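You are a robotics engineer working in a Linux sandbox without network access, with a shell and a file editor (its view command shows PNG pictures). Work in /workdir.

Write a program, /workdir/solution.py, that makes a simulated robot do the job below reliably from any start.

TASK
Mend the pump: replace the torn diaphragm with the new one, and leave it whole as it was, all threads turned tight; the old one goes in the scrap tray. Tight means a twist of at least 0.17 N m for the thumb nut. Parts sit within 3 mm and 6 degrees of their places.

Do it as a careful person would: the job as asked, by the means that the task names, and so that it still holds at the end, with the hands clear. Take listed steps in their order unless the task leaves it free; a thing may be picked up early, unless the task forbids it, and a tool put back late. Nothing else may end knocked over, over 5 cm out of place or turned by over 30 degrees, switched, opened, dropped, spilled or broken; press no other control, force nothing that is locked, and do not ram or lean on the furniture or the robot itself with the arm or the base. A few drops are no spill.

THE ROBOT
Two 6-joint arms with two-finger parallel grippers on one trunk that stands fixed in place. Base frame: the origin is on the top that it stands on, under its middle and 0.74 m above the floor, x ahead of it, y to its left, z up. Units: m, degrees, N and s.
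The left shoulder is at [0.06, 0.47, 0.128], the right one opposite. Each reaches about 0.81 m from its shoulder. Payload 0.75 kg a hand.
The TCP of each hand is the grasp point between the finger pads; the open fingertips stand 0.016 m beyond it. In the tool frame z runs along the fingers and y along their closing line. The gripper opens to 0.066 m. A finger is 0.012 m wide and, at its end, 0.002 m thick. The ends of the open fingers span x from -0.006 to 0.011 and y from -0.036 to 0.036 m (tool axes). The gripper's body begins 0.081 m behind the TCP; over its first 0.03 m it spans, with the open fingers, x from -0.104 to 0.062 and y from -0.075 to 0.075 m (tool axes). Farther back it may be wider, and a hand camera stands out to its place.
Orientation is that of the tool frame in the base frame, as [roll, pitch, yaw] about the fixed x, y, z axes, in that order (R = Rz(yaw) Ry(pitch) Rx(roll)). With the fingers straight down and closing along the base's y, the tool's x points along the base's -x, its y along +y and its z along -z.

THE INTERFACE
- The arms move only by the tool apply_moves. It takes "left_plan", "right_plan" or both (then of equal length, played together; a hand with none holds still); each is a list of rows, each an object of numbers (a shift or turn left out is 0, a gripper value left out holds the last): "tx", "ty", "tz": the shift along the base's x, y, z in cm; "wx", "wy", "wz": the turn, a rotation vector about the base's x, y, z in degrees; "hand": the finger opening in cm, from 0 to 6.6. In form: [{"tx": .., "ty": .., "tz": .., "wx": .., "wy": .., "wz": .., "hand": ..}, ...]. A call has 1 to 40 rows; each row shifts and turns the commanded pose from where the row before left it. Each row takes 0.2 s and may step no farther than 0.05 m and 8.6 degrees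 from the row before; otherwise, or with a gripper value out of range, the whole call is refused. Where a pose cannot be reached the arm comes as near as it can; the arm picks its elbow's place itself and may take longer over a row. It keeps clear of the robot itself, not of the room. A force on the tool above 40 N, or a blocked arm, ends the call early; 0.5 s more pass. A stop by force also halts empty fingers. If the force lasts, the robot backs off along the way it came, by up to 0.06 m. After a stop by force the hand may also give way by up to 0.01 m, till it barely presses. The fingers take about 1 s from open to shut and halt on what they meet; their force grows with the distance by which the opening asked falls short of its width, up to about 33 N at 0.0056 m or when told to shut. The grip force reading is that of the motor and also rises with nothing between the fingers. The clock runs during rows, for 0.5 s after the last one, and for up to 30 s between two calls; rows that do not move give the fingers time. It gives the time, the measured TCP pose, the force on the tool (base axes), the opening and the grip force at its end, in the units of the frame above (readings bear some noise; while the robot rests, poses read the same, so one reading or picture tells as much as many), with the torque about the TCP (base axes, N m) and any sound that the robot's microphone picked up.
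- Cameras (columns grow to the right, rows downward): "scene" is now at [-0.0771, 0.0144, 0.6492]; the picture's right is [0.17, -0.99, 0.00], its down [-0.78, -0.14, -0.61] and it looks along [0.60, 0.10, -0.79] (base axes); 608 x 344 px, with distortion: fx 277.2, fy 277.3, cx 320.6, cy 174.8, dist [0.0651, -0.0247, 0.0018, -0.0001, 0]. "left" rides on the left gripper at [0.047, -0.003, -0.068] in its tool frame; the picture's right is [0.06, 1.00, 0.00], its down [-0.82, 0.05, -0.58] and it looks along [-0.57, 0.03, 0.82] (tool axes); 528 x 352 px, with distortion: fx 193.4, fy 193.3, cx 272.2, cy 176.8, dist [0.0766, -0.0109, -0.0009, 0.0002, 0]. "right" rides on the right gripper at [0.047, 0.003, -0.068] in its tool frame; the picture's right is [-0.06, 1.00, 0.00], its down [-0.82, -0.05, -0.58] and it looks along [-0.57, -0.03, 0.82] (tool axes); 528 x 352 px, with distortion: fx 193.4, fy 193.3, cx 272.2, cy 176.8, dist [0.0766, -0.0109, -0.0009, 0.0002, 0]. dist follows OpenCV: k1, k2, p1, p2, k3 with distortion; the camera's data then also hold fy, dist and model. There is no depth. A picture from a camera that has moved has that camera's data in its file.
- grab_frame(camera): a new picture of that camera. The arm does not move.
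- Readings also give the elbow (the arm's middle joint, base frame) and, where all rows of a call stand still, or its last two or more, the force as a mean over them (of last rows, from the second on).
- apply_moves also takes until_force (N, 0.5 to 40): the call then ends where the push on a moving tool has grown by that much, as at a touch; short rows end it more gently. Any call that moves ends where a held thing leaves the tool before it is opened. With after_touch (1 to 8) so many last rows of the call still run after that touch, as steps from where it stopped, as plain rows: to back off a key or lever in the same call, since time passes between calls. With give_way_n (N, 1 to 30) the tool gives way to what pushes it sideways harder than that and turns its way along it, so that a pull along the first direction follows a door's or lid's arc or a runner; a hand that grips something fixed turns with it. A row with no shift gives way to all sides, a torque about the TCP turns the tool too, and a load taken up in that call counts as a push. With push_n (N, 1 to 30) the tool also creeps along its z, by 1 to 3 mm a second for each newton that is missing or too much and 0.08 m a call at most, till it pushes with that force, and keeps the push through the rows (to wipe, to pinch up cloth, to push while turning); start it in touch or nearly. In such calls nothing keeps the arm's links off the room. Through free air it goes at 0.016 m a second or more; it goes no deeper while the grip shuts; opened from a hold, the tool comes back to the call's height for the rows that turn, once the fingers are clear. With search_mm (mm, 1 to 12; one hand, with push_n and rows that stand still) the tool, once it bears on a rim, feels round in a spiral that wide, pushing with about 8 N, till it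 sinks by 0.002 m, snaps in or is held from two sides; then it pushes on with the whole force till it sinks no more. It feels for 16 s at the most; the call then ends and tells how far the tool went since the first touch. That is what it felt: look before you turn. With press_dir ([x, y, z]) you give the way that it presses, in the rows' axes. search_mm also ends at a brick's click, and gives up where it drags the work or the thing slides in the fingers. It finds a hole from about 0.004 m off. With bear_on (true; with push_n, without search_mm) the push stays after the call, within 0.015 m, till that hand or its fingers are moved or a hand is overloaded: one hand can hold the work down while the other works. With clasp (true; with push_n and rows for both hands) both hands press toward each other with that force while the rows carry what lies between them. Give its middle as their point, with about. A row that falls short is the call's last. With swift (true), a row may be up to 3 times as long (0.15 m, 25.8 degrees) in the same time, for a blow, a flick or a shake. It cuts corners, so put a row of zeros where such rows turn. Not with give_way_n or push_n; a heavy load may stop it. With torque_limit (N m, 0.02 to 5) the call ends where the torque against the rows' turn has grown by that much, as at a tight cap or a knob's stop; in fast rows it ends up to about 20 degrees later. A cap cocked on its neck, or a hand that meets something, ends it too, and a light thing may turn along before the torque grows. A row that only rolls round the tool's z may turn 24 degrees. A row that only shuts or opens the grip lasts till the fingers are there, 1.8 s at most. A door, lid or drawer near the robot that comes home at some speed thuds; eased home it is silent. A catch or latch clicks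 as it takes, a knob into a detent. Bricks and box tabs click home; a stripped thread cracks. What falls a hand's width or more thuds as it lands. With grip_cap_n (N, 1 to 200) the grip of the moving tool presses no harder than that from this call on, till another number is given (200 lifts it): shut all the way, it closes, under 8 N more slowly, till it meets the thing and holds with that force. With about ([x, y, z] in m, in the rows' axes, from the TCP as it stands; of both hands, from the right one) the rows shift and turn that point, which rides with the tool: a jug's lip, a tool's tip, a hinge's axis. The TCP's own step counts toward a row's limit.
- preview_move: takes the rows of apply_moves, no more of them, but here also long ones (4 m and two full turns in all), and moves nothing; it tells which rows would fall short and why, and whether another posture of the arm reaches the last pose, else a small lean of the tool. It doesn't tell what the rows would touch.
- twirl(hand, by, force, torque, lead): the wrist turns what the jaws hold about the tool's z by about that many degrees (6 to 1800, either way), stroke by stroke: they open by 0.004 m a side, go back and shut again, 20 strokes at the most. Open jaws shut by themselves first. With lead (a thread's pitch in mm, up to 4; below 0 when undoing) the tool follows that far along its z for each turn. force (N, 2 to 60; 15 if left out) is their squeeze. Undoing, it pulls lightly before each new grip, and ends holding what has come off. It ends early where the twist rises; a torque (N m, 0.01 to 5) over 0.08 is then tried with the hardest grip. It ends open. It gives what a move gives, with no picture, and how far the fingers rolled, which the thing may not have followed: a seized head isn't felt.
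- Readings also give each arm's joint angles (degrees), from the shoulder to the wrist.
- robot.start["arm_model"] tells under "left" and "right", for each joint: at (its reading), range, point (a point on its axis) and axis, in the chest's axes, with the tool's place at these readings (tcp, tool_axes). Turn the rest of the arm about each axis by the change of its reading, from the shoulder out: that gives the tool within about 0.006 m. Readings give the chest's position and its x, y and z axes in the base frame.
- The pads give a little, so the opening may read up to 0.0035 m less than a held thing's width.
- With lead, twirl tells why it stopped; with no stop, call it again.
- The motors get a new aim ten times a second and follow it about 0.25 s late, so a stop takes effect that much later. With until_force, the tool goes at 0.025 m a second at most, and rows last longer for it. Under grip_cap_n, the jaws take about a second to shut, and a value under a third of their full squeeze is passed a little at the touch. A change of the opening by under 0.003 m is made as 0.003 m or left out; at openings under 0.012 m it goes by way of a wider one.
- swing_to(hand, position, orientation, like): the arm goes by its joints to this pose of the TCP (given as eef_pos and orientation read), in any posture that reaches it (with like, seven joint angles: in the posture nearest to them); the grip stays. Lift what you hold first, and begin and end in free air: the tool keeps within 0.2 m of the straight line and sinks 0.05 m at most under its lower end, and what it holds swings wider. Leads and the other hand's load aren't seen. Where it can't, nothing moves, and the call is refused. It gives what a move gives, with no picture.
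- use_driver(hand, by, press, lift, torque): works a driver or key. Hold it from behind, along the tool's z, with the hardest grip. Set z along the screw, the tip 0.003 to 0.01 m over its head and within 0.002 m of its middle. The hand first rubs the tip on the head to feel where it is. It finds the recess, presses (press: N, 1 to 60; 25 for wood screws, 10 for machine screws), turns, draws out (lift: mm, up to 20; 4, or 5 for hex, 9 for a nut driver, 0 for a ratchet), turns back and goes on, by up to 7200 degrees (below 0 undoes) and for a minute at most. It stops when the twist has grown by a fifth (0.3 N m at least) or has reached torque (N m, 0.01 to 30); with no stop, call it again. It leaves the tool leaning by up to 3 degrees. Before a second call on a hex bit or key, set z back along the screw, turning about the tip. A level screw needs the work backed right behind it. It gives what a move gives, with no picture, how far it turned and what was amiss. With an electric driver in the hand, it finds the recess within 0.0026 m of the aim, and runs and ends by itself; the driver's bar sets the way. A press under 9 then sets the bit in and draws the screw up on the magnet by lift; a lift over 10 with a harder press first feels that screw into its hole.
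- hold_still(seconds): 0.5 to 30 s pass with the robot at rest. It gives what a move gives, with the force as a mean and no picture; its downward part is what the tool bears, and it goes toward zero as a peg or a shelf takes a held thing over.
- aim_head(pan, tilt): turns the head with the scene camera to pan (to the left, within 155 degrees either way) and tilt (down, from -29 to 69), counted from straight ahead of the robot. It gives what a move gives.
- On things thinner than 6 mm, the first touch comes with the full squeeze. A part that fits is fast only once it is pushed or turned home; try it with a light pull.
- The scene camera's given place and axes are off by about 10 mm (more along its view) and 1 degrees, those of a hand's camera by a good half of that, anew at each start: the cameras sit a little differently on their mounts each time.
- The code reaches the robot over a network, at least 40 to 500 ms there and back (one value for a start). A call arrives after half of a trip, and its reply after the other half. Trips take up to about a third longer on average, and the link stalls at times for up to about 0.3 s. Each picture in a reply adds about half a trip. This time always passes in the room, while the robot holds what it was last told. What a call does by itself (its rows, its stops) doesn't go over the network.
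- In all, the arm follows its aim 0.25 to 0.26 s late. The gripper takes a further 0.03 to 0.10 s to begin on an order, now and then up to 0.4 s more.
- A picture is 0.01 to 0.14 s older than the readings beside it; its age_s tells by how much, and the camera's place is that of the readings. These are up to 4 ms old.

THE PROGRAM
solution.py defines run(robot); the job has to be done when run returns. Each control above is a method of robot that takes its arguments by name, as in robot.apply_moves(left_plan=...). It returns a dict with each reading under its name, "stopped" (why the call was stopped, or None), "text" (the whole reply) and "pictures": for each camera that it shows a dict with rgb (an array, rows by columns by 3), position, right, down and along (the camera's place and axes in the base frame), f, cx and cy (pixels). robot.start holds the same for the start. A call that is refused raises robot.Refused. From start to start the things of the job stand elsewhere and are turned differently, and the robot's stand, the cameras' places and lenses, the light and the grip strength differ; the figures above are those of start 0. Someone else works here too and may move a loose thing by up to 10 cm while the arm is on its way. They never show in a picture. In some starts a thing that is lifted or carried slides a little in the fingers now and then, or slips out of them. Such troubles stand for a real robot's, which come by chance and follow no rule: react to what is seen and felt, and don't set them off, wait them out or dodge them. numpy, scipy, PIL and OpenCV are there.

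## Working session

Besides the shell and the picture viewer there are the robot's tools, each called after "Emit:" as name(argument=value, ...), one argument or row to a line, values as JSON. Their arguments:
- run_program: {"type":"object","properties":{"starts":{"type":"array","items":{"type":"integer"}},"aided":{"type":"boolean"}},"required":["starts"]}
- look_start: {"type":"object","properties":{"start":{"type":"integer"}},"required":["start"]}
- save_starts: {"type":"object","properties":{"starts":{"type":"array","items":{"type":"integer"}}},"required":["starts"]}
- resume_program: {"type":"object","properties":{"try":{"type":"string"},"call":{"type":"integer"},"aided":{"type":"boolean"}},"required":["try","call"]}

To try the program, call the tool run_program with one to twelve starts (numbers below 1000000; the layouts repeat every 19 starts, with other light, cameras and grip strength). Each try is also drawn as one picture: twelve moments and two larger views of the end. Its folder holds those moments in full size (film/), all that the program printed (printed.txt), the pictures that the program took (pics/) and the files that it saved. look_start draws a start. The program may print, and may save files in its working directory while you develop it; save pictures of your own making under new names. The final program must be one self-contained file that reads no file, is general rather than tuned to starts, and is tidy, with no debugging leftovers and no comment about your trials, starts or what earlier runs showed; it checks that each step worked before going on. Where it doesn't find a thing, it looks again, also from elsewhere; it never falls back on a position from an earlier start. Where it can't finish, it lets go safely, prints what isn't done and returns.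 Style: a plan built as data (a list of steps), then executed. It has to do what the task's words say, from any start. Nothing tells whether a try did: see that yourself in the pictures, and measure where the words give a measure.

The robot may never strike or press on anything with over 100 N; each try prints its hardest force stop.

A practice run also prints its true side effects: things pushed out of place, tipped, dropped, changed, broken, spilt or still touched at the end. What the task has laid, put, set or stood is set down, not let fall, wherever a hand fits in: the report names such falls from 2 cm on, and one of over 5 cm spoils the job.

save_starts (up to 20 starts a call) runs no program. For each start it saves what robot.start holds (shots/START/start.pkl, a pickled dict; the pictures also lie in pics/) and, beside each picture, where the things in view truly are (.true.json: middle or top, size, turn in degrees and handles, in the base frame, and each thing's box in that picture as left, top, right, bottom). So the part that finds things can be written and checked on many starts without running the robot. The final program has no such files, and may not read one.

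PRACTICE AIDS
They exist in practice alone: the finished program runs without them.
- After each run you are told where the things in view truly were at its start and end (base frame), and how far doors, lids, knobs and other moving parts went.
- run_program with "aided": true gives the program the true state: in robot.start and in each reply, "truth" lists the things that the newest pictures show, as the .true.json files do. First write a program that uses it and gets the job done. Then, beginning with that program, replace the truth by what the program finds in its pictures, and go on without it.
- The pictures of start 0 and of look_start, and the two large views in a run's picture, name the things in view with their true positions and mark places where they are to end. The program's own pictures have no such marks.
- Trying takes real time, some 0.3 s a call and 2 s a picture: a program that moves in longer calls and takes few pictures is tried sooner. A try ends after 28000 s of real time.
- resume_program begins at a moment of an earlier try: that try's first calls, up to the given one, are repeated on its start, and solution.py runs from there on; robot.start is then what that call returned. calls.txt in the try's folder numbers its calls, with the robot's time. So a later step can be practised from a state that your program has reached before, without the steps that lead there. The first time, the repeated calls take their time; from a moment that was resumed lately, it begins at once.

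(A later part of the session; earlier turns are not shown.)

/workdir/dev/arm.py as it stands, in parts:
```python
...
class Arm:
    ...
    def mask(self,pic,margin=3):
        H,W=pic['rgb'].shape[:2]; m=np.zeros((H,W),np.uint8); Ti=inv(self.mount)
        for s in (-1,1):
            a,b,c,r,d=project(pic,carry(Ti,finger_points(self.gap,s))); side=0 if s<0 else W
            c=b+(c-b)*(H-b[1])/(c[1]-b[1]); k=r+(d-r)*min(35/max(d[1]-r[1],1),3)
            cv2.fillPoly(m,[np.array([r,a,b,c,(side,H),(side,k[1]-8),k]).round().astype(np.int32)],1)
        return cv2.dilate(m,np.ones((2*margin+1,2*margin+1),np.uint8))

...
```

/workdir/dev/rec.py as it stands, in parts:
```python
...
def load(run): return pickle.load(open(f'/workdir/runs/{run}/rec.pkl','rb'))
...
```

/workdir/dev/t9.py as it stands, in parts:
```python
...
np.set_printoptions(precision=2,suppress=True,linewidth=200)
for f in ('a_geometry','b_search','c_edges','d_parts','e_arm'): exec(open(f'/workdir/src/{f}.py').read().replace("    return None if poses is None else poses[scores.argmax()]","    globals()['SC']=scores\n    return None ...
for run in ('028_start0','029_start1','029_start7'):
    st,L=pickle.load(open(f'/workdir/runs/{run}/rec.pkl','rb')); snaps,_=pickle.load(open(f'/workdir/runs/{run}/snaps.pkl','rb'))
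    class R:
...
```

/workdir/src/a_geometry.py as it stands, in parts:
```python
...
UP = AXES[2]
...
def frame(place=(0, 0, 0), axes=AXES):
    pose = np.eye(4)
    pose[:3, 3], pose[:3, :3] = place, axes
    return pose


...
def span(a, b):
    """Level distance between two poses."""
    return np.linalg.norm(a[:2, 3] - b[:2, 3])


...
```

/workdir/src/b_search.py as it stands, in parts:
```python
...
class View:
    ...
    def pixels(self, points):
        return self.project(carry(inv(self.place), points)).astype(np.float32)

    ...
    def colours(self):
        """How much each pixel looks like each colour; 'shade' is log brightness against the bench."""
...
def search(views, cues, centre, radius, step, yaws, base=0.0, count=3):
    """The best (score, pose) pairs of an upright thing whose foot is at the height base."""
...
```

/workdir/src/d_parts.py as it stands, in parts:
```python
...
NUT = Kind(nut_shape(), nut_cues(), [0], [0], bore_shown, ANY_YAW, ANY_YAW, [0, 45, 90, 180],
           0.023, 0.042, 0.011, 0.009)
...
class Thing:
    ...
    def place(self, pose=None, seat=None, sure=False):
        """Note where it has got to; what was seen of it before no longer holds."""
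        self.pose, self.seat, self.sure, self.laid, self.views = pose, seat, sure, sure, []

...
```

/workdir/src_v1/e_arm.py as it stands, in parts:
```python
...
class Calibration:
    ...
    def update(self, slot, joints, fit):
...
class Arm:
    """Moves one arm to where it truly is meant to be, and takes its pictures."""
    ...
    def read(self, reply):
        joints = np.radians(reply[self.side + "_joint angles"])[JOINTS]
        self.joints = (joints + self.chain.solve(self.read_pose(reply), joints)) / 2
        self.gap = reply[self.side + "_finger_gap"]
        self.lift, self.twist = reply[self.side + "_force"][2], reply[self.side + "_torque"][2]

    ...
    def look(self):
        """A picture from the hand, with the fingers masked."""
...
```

```bash
cd /workdir/dev; cat > t10.py <<'E'
import pickle,numpy as np,time,cv2
np.set_printoptions(precision=2,suppress=True,linewidth=200)
for f in ('a_geometry','b_search','c_edges','d_parts','e_arm'): exec(open(f'/workdir/src/{f}.py').read())
ims=[]
for run,ns in (('028_start0',(502,535,571)),('029_start1',(295,)),('029_start7',(153,302,552,556,563,684))):
    st,L=pickle.load(open(f'/workdir/runs/{run}/rec.pkl','rb')); snaps,_=pickle.load(open(f'/workdir/runs/{run}/snaps.pkl','rb'))
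    class R:
        start=st
        def grab_frame(camera): return L[n-1][2]
    arms=[Arm(R,s) for s in ('left','right')]
    for n in ns:
        i=L[n-1][1]['camera']=='right'; a=arms[i]; d=snaps['look',n]['arms'][i]; vars(a.calibration).update(d['cal']); a.joints=d['joints']; a.gap=d['gap']
        view=a.look()
        for t in L[n-1][2]['truth']:
            c=np.array(t.get('centre',[0,0,1]))
            if 'nut' in t['name'] and c[2]<0.02 and np.linalg.norm(view.place[:3,3]-c)<0.25:
                px=np.rint(view.pixels(c[None])[0]).astype(int)
                if not(10<px[0]<518 and 10<px[1]<340) or view.mask[px[1],px[0]]: continue
                hits=search([view],NUT.cues,c[:2],0.13,0.0015,[0],count=2); hit=min(hits,key=lambda h:span(h[1],frame(c)))
                p=view.pixels(hit[1][None,:3,3]+UP*0.012)[0]; e=view.place[:3,3]-hit[1][:3,3]
                cr=lambda im:cv2.resize(cv2.getRectSubPix(im,(64,64),(float(p[0]),float(p[1]))),None,fx=3,fy=3,interpolation=cv2.INTER_CUBIC)
                im=np.vstack([cr(view.picture['rgb'][...,::-1].copy()),cv2.cvtColor(cr((view.colours['yellow']*255).astype(np.uint8)),cv2.COLOR_GRAY2BGR)])
                cv2.putText(im,'%d %.0fdeg %.0fmm'%(n,np.degrees(np.arccos(e[2]/np.linalg.norm(e))),np.linalg.norm(e)*1e3),(2,12),0,0.45,(255,0,255)); ims.append(im)
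ims+=[ims[0]*0]*(-len(ims)%7); cv2.imwrite('/workdir/pics/t10.png',np.vstack([np.hstack(ims[i:i+7]) for i in range(0,len(ims),7)]))
E
python t10.py
```

```text
(no output)
```

View /workdir/pics/t10.png

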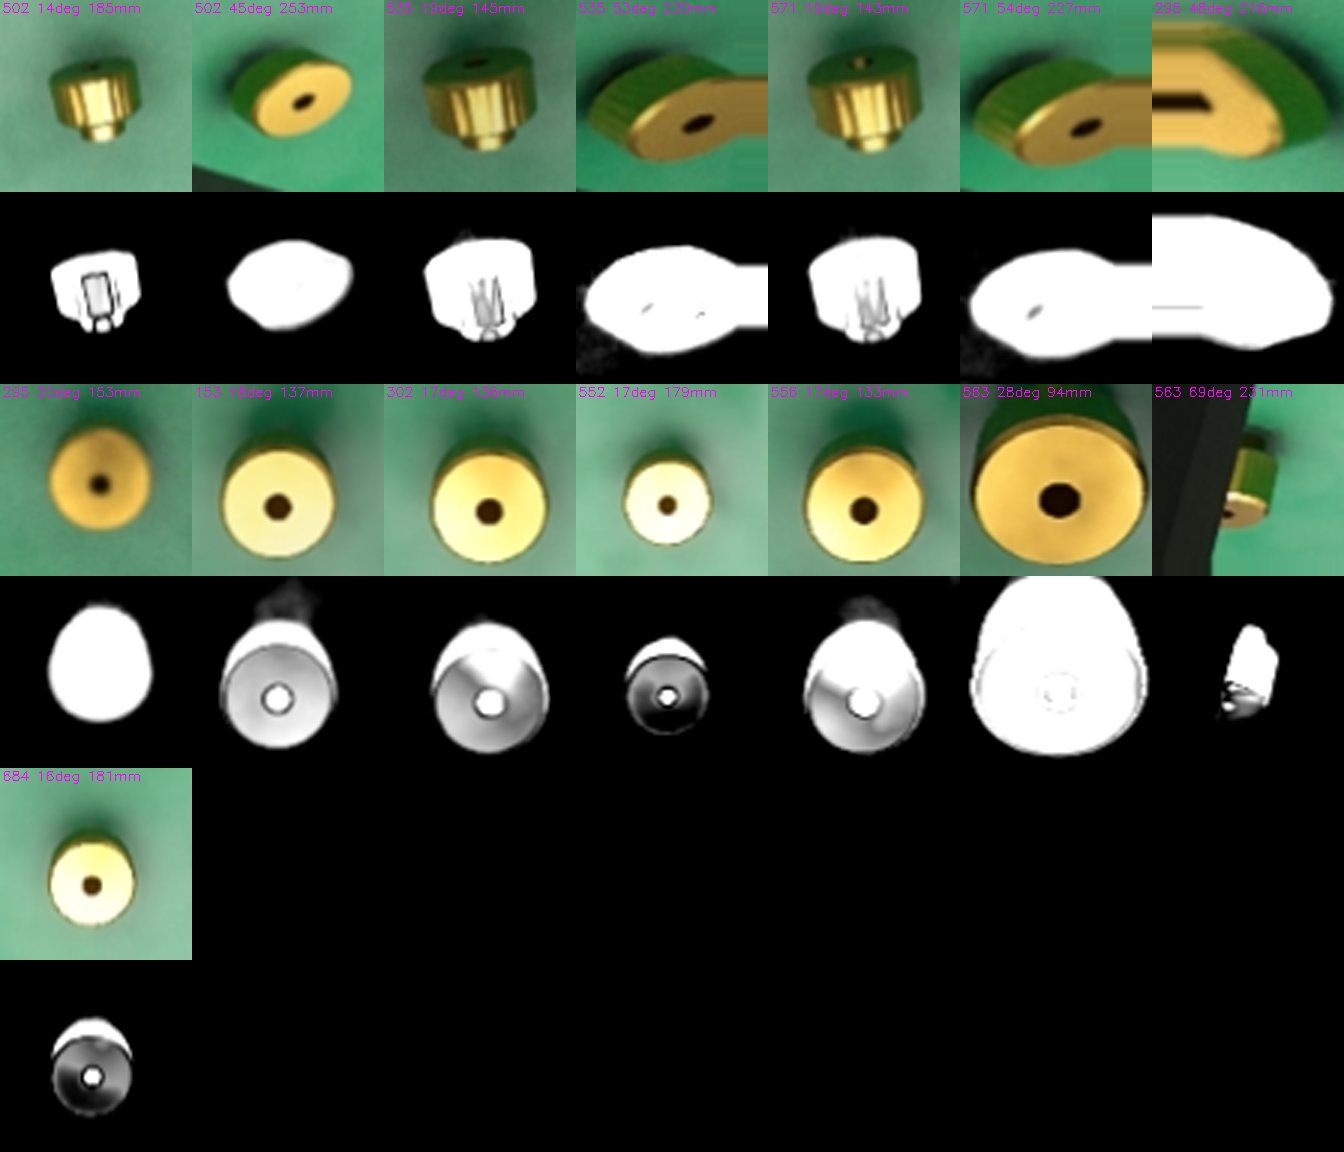

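```bash
cd /workdir; grep -n "run_down" runs/029_start7/trace.txt; awk '/> run_down/{f=1} f' runs/029_start7/trace.txt | grep -E "roll|STEP|STOP|SOUND" | cut -c1-150 | head -90
```

```text
323: 589 > run_down first nut
384: 717 > run_down second nut
 608     roll -140 Mz 0.03 gap 0.0226 True
 617     roll -140 Mz 0.02 gap 0.0231 True
 625     roll -140 Mz 0.07 gap 0.0231 True
 635     roll -140 Mz 0.03 gap 0.0224 True
 642     roll -140 Mz 0.07 gap 0.0229 True
 654     roll -140 Mz 0.01 gap 0.0234 True
 665     roll -140 Mz 0.06 gap 0.0234 True
 677    STOPPED apply_moves stopped in row 9 (right hand): the torque grew by the amount asked; the commanded pose is now the measured one
 677     roll -38 Mz -0.14 gap 0.0226 False
 680 STEP put the second nut on
 717 STEP run the second nut down
 740     roll -139 Mz 0.02 gap 0.0229 True
 747     roll -139 Mz 0.05 gap 0.0231 True
 754     roll -139 Mz -0.01 gap 0.0231 True
 762     roll -139 Mz 0.05 gap 0.0229 True
 771     roll -139 Mz 0.03 gap 0.0226 True
 780     roll -139 Mz 0.02 gap 0.0226 True
 792     roll -139 Mz 0.05 gap 0.0224 True
 804     roll -139 Mz 0.05 gap 0.0226 True
 815     roll -139 Mz 0.04 gap 0.0226 True
 823     roll -139 Mz 0.02 gap 0.0226 True
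 830     roll -139 Mz 0.02 gap 0.0224 True
 842    STOPPED apply_moves stopped in row 8 (right hand): the torque grew by the amount asked; the commanded pose is now the measured one
 842     roll -97 Mz -0.1 gap 0.0224 False
 845 STEP tighten the first nut
 861     roll 25 Mz 0.02 gap 0.0424 True
 864     roll 21 Mz 0.23 gap 0.0226 True
 865     roll 20 Mz 0.28 gap 0.0226 True
 871 STEP tighten the second nut
 889     roll -24 Mz 0.05 gap 0.0416 True
 892     roll -27 Mz 0.33 gap 0.0221 True
 898 STEP take the hands clear
```

```bash
cd /workdir; cat dev/s4.py; ls dev shots | head -80; cat dev/rec.py dev/replay.py
```

```text
# scene searches on all saved scans
from off import *
import glob,time
for d in sorted(glob.glob('/workdir/runs/02[56]_*/scan.pkl'),key=lambda s:int(s.split('start')[1].split('/')[0])):
    st,L=pickle.load(open(d,'rb')); tr={t['name']:t for T in [st['truth']]+[l[1] for l in L] for t in T}
    V=[View(p) for p,_ in L]; V0=View(st['pictures']['scene']); o=[d.split('/')[3][4:]]
    def rep(name,res,per,t0):
        t=tr.get(name); s,P=res[0]
        if t is None: o.append('%s ?? %.2f %s %.0f'%(name[:5],s,P[:2,3],yaw_of(P))); return
        c=t.get('centre') or t['top']
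        o.append('%s %.2f/%.2f d%3.0f y%4.0f %.1fs'%(name[:5],s,res[1][0],1e3*np.linalg.norm(P[:2,3]-c[:2]),wrap(yaw_of(P)-t['yaw'],per),time.time()-t0))
    t0=time.time(); rep('valve head',search([V[0]],PUMP_CUES,(.2,0),.62,.003,range(0,360,10)),360,t0)
    t0=time.time(); rep('new diaphragm',search([V[0]],DIAPHRAGM.cues,(.2,0),.62,.0025,range(0,90,10)),90,t0)
    t0=time.time(); rep('mend scrap',search([V[0]],TRAY_CUES,(.2,0),.62,.005,range(0,180,6)),180,t0)
    t0=time.time(); rep('repair leaflet',search(V+[V0],leaflet_cues(),(.1,0),.75,.01,range(0,360,4)),360,t0)
    print(' | '.join(o))
dev:
__pycache__
arm.py
ba1.pkl
ba1.py
devlib.py
exp.py
geo.py
kin.py
off.py
parts.py
pump.py
rec.py
replay.py
s1.py
s2.py
s3.py
s4.py
t1.pkl
t1.py
t10.py
t2.py
t3.py
t4.pkl
t4.py
t5.pkl
t5.py
t6.py
t7.py
t8.py
t9.py
tail.py
track.py
zoom.py

shots:
0
1
10
11
12
13
14
15
16
17
18
2
3
5
6
7
8
9
import pickle,sys,numpy as np
from scipy.spatial.transform import Rotation as Rot
np.set_printoptions(precision=1,suppress=True,linewidth=220)
def load(run): return pickle.load(open(f'/workdir/runs/{run}/rec.pkl','rb'))
if __name__=='__main__':
    st,L=load(sys.argv[1]); a,b=int(sys.argv[2]),int(sys.argv[3]); side='left'
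    for i,(n,k,r) in enumerate(L):
        side='left' if 'left_plan' in k or k.get('hand')=='left' or k.get('camera')=='left' else 'right' if 'right_plan' in k or k.get('hand')=='right' or k.get('camera')=='right' else side
        if a<=i+1<=b:
            rows=k.get(side+'_plan'); s=''
            if rows: s='%2d rows %s %s'%(len(rows),np.array([sum(x.get(c,0) for x in rows)*m for c,m in (('tx',10),('ty',10),('tz',10),('wz',1))]),rows[-1].get('hand',''))
            if n=='grab_frame': print(i+1,'picture',k); continue
            if isinstance(r,str): print(i+1,n,s,'REFUSED',r); continue
            print(i+1,n[:5],side[0],s,{x:y for x,y in k.items() if x in('grip_cap_n','torque_limit','until_force')} or '','t%.0f'%r['time_s'],np.array(r[side+'_eef_pos'])*1e3,'F',np.array(r[side+'_force']),'Mz',r[side+'_torque'][2],'gap',r[side+'_finger_gap'],r[side+'_gripper_force'],(r['stopped'] or '')[:60])
# replay a run offline with the code that made it (plus the current tail) and save its snapshots
import sys,os,pickle; os.environ['REPLAY']='1'
run=sys.argv[1]; d=f'/workdir/runs/{run}/'
src=open(d+'solution.py').read().split('# ---- development only')[0]+open('/workdir/dev/tail.py').read()
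G={'__name__':'sol'}; exec(compile(src,'sol','exec'),G)
st,L=pickle.load(open(d+'rec.pkl','rb'))
class R:
    start=st; Refused=type('Refused',(Exception,),{}); i=0
    def __getattr__(s,n):
        def call(**k):
            m,kw,r=L[R.i]; R.i+=1; assert m==n,(R.i,m,n)
            if isinstance(r,str): raise R.Refused(r)
            return r
        return call
G['run'](R()); pickle.dump((G['_SNAPS'],G['_JOB'][-1].free),open(d+'snaps.pkl','wb'))
```

```bash
cd /workdir; python dev/rec.py 029_start7 672 680; python dev/rec.py 029_start7 850 900; grep -n -m8 "roll" runs/029_start7/trace.txt; python - <<'E'
import pickle
s,L=pickle.load(open('runs/029_start7/rec.pkl','rb'))
for i,(n,k,r) in enumerate(L):
    if n=='grab_frame' and (i<70 or i>575):
        print(i+1,[(t['name'][-6:],t['centre'][2],t['yaw']) for t in r['truth'] if 'nut' in t['name'] and t['centre'][2]>0.1])
print([t for t in r['truth'] if 'nut' in t['name']] if 'truth' in r else '')
E
```

```text
672 apply r  3 rows [-0.2 -1.3 -0.1  0. ]   t994 [105.3 -92.4 161.1] F [-0.3 -0.7 -1.7] Mz 0.01 gap 0.0343 0.1 
673 apply r  3 rows [-2.4  0.1 -0.   0. ]   t996 [104.3 -91.9 161.3] F [ 1.1 -1.1 -0.8] Mz 0.02 gap 0.0343 0.1 
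674 apply r  3 rows [ 2.5  0.  -6.2 -0.1]   t997 [104.1 -92.8 160.4] F [-0.7 -1.4  0. ] Mz -0.01 gap 0.0343 0.0 
675 apply r  1 rows [-1.1  0.7  6.6  0.1]   t998 [104.4 -92.9 160.5] F [-0.7 -1.2 -0.5] Mz -0.02 gap 0.0343 0.0 
676 apply r  2 rows [0. 0. 0. 0.] 0 {'grip_cap_n': 10} t1000 [104.1 -92.7 160.6] F [ 0.2 -0.8 -0.9] Mz -0.01 gap 0.0229 9.0 
677 apply r 13 rows [   0.2   -0.    -0.  -280.1]  {'torque_limit': 0.07} t1004 [105.6 -91.4 161.2] F [-0.2 -1.   0.2] Mz -0.14 gap 0.0226 8.5 stopped in row 9 (right hand): the torque grew by the amount
678 swing r   t1004 [105.6 -91.4 161.2] F [-0.9  2.2 -0.4] Mz -0.11 gap 0.0226 8.1 
679 apply r  1 rows [-0.2  0.   0.   0.2]   t1005 [105.6 -91.4 161.2] F [0.3 1.5 4.6] Mz -0.1 gap 0.0226 8.7 
680 apply r  2 rows [0. 0. 0. 0.] 3.4000000000000004  t1006 [105.2 -91.1 161.2] F [ 0.4  1.3 -0.3] Mz 0.04 gap 0.0335 0.1 
850 apply r  2 rows [0. 0. 0. 0.] 4.2  t1262 [103.8 -90.1 191.6] F [ 0.4 -3.3 -1.5] Mz -0.01 gap 0.0424 0.0 
851 picture {'camera': 'right'}
852 apply r  4 rows [ -0.5   0.5 -22.4  -0.6]   t1264 [103.1 -88.5 175.2] F [0.1 0.  1.9] Mz 0.03 gap 0.0424 0.1 
853 apply r  3 rows [ 0.  -3.7 12.2 -0. ]   t1265 [103.9 -89.6 175.4] F [0.5 3.5 0.8] Mz 0.0 gap 0.0424 0.0 
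854 apply r  3 rows [-0.2  1.4  1.3  0.4]   t1266 [103.7 -89.7 177.6] F [0.4 2.9 0.5] Mz 0.0 gap 0.0424 0.1 
855 apply r  3 rows [ -0.2   1.6 -14.5  -0.4]   t1268 [103.8 -89.9 174.1] F [-0.8  0.3  1.5] Mz 0.0 gap 0.0424 0.0 
856 apply r  3 rows [ 0.   0.  -3.5 -0. ]   t1269 [103.8 -89.6 171. ] F [-0.2 -0.6  1.6] Mz 0.0 gap 0.0424 0.1 
857 apply r  3 rows [ 0.   0.  -3.5 -0. ]   t1270 [103.7 -90.2 167. ] F [0.2 0.9 1. ] Mz 0.0 gap 0.0424 0.0 
858 apply r  3 rows [ 0.   0.  -3.5 -0. ]   t1272 [103.6 -90.2 163.6] F [-0.2  1.   2.2] Mz 0.0 gap 0.0424 0.1 
859 apply r  3 rows [ 0.  0. -3. -0.]   t1273 [103.7 -89.9 161.5] F [-0.5  0.1  1.2] Mz -0.02 gap 0.0424 0.1 
860 apply r  3 rows [0.  0.4 0.4 1.5]   t1274 [103.7 -89.7 161. ] F [-0.8  0.3  1.6] Mz 0.0 gap 0.0424 0.0 
861 apply r  1 rows [ 0.   0.  -0.  -8.3]   t1275 [103.3 -89.9 159.5] F [ 0.  -0.9 -0.1] Mz 0.02 gap 0.0424 0.1 
862 apply r  1 rows [ 0.4 -0.5  5.4  0.5]   t1276 [103.3 -91.  159.4] F [-0.2 -0.7 -1. ] Mz -0.04 gap 0.0424 0.0 
863 apply r  2 rows [0. 0. 0. 0.] 0 {'grip_cap_n': 200} t1277 [104.2 -90.5 159.4] F [ 0.2  0.1 -0.5] Mz 0.02 gap 0.0226 33.1 
864 apply r  1 rows [ 0.  0. -0. -5.]   t1278 [104.3 -90.5 159.4] F [1.8 2.7 1.5] Mz 0.23 gap 0.0226 33.5 
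865 apply r  1 rows [ 0.   0.  -0.  -1.6]   t1279 [104.3 -90.4 159.4] F [2.  1.5 1.8] Mz 0.28 gap 0.0226 32.9 
866 apply r  1 rows [ 1.3 -0.5 -0.1  1.3]   t1280 [104.3 -90.5 159.4] F [0.4 3.4 0.6] Mz 0.0 gap 0.0226 33.5 
867 apply r  2 rows [0. 0. 0. 0.] 3.4000000000000004  t1281 [104.2 -90.5 159.4] F [0.7 1.5 0.6] Mz 0.0 gap 0.0335 0.0 
868 apply r  1 rows [-0.2 -0.2 -0.3 -0.1]   t1282 [104.3 -90.4 159.4] F [0.9 2.1 1.3] Mz 0.01 gap 0.0335 0.1 
869 apply r  2 rows [0. 0. 0. 0.] 4.2  t1283 [104.2 -90.9 159.4] F [ 0.1  0.7 -0.9] Mz 0.01 gap 0.0416 0.0 
870 apply r  5 rows [-0.3 -1.4 42.6  0.2]   t1285 [104.2 -91.  194. ] F [ 0.3 -0.1 -2.3] Mz -0.03 gap 0.0416 0.0 
871 picture {'camera': 'right'}
872 apply r  3 rows [-0.2  2.1  4.8  1.1]   t1287 [104.7 -91.5 210.3] F [ 0.2 -4.3 -1.1] Mz 0.0 gap 0.0416 0.0 
873 apply r  8 rows [-36.4  38.5   0.2 -32.7]   t1289 [ 68.5 -52.5 209.5] F [ 0.  -3.3 -2.1] Mz 0.05 gap 0.0416 0.1 
874 apply r  3 rows [  1.9  -3.7 -10.8  -1.2]   t1290 [ 68.4 -52.  188.5] F [-0.9  4.6  1.5] Mz -0.02 gap 0.0416 0.1 
875 apply r  1 rows [-0.6  2.2 -4.7  0.2]   t1291 [ 68.5 -52.1 188.5] F [-1.   0.5 -1.1] Mz -0.01 gap 0.0416 0.0 
876 apply r  2 rows [0. 0. 0. 0.] 4.2  t1292 [ 68.5 -52.1 188.7] F [-0.4  0.9 -0.4] Mz 0.01 gap 0.0416 0.1 
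877 picture {'camera': 'right'}
878 apply r  3 rows [ 0.9 -2.2 -7.   0.2]   t1294 [ 69.8 -53.5 177.1] F [0.6 4.6 1.9] Mz -0.01 gap 0.0416 0.1 
879 apply r  3 rows [-2.1  0.7  0.  -0.2]   t1295 [ 69.2 -52.8 177. ] F [ 1.4  2.1 -0.5] Mz 0.02 gap 0.0416 0.1 
880 apply r  3 rows [ -0.2   1.5 -17.2   0.3]   t1296 [ 69.1 -53.1 173.1] F [ 0.3 -1.4  2.2] Mz -0.02 gap 0.0416 0.0 
881 apply r  3 rows [ 0.   0.  -3.5 -0. ]   t1298 [ 68.8 -52.6 170.5] F [-0.2  0.6  2.7] Mz -0.03 gap 0.0416 0.1 
882 apply r  3 rows [ 1.6 -0.  -3.5 -0.2]   t1299 [ 69.  -53.3 166.8] F [0.7 0.2 1.6] Mz -0.04 gap 0.0416 0.0 
883 apply r  3 rows [ 0.   0.  -3.5 -0. ]   t1300 [ 69.  -52.7 163.3] F [0.3 1.4 1.6] Mz -0.06 gap 0.0416 0.0 
884 apply r  3 rows [ 0.  -0.  -1.6 -0. ]   t1302 [ 69.  -53.2 161.1] F [-0.1  0.4  1.4] Mz -0.02 gap 0.0416 0.1 
885 apply r  3 rows [-0.  -0.1 -0.   1.5]   t1303 [ 69.  -53.3 160.7] F [-0.3  0.5  0.2] Mz -0.02 gap 0.0416 0.1 
886 apply r  3 rows [-0.1  0.4  0.   0.1]   t1304 [ 68.9 -53.4 160.4] F [ 0.  -1.1  1.1] Mz -0.03 gap 0.0416 0.0 
887 apply r  3 rows [0.  0.4 0.  0.1]   t1305 [ 68.9 -53.4 159.3] F [-0.2 -2.7  0.9] Mz 0.0 gap 0.0416 0.1 
888 apply r  3 rows [-0.  -0.9 13.3  0.1]   t1306 [ 69.  -52.5 161.4] F [-0.1  5.5  1.1] Mz -0.02 gap 0.0416 0.0 
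889 apply r  1 rows [ 0.  -0.  -0.  -8.1]   t1307 [ 68.4 -52.4 161.3] F [ 0.   3.6 -0.1] Mz 0.05 gap 0.0416 0.0 
890 apply r  1 rows [-0.9  1.5 -5.3  0.7]   t1308 [ 68.4 -52.5 161.4] F [ 0.5 -1.2 -1.4] Mz 0.01 gap 0.0416 0.1 
891 apply r  2 rows [0. 0. 0. 0.] 0 {'grip_cap_n': 200} t1310 [ 69.1 -52.7 161.4] F [ 0.2 -0.2 -0.2] Mz -0.01 gap 0.0221 33.0 
892 apply r  1 rows [ 0. -0. -0. -5.]   t1310 [ 69.3 -52.7 161.4] F [ 1.  -1.6 -0.7] Mz 0.33 gap 0.0221 32.7 
893 apply r  1 rows [ 0.6 -0.3  0.   1.7]   t1311 [ 69.3 -52.7 161.4] F [ 1.  -3.   0.8] Mz 0.03 gap 0.0221 32.9 
894 apply r  2 rows [0. 0. 0. 0.] 3.4000000000000004  t1313 [ 69.3 -52.6 161.5] F [-0.6 -0.3 -0.5] Mz -0.02 gap 0.0341 0.0 
895 apply r  1 rows [-0.   0.   0.1 -0. ]   t1314 [ 69.2 -52.6 161.6] F [ 0.1 -1.1 -1. ] Mz -0.01 gap 0.0341 0.1 
896 apply r  2 rows [0. 0. 0. 0.] 4.2  t1315 [ 69.2 -52.5 161.7] F [ 0.1 -0.2 -0.3] Mz 0.01 gap 0.0421 0.0 
897 apply r  5 rows [-0.1 -1.2 44.1  0.2]   t1316 [ 69.2 -52.7 196.6] F [ 0.3 -0.2 -2.7] Mz 0.04 gap 0.0421 0.1 
898 picture {'camera': 'right'}
899 apply r 29 rows [ 224.8 -413.2  128.   -58.6]   t1324 [ 298.5 -465.   338.9] F [2.8 1.  1.2] Mz -0.05 gap 0.0421 0.1 
42:  53     roll -8 Mz -0.15 gap 0.0226 True
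43:  54     roll 1 Mz -0.07 gap 0.0226 True
44:  55     roll 10 Mz -0.07 gap 0.0226 True
45:  56     roll 20 Mz -0.07 gap 0.0226 True
47:  68     roll 139 Mz -0.02 gap 0.0221 True
49:  75     roll 139 Mz -0.04 gap 0.0229 True
51:  85     roll 139 Mz 0.01 gap 0.0231 True
53:  95     roll 139 Mz -0.02 gap 0.0224 True
2 []
4 [('mb nut', 0.146, 90.0), ('mb nut', 0.146, 90.0)]
6 [('mb nut', 0.146, 90.0), ('mb nut', 0.146, 90.0)]
8 [('mb nut', 0.146, 90.0), ('mb nut', 0.146, 90.0)]
10 []
16 [('mb nut', 0.146, 90.0), ('mb nut', 0.146, 90.0)]
18 [('mb nut', 0.146, 90.0), ('mb nut', 0.146, 90.0)]
20 [('mb nut', 0.146, 90.0), ('mb nut', 0.146, 90.0)]
22 [('mb nut', 0.146, 90.0), ('mb nut', 0.146, 90.0)]
23 [('mb nut', 0.146, 90.0), ('mb nut', 0.146, 90.0)]
25 [('mb nut', 0.146, 90.0), ('mb nut', 0.146, 90.0)]
27 [('mb nut', 0.146, 90.0), ('mb nut', 0.146, 90.0)]
32 [('mb nut', 0.146, 90.0), ('mb nut', 0.146, 90.0)]
34 [('mb nut', 0.146, 90.0), ('mb nut', 0.146, 90.0)]
38 [('mb nut', 0.146, 90.0), ('mb nut', 0.146, 90.0)]
42 [('mb nut', 0.146, 90.0), ('mb nut', 0.146, 90.0)]
578 [('mb nut', 0.161, -26.0)]
585 [('mb nut', 0.151, -24.0)]
589 [('mb nut', 0.151, -24.0)]
595 [('mb nut', 0.151, -24.0)]
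684 [('mb nut', 0.147, 6.0)]
688 [('mb nut', 0.147, 6.0)]
696 [('mb nut', 0.147, 6.0)]
700 [('mb nut', 0.147, 6.0)]
704 [('mb nut', 0.147, 6.0), ('mb nut', 0.178, -36.0)]
706 [('mb nut', 0.147, 6.0), ('mb nut', 0.161, -37.0)]
713 [('mb nut', 0.147, 6.0), ('mb nut', 0.151, -36.0)]
717 [('mb nut', 0.147, 6.0), ('mb nut', 0.151, -36.0)]
723 [('mb nut', 0.147, 6.0), ('mb nut', 0.151, -36.0)]
851 [('mb nut', 0.147, 6.0), ('mb nut', 0.147, -9.0)]
871 [('mb nut', 0.147, 1.0), ('mb nut', 0.147, -9.0)]
877 [('mb nut', 0.147, 1.0), ('mb nut', 0.147, -9.0)]
898 [('mb nut', 0.147, 1.0), ('mb nut', 0.147, -12.0)]
[{'name': 'thumb nut', 'centre': [0.108, -0.093, 0.147], 'size': [0.024, 0.023, 0.017], 'yaw': 1.0, 'tilt': 0, 'foot_top_z': [0.138, 0.155]}, {'name': 'thumb nut', 'centre': [0.071, -0.057, 0.147], 'size': [0.024, 0.023, 0.017], 'yaw': -12.0, 'tilt': 0, 'foot_top_z': [0.138, 0.155]}]
```

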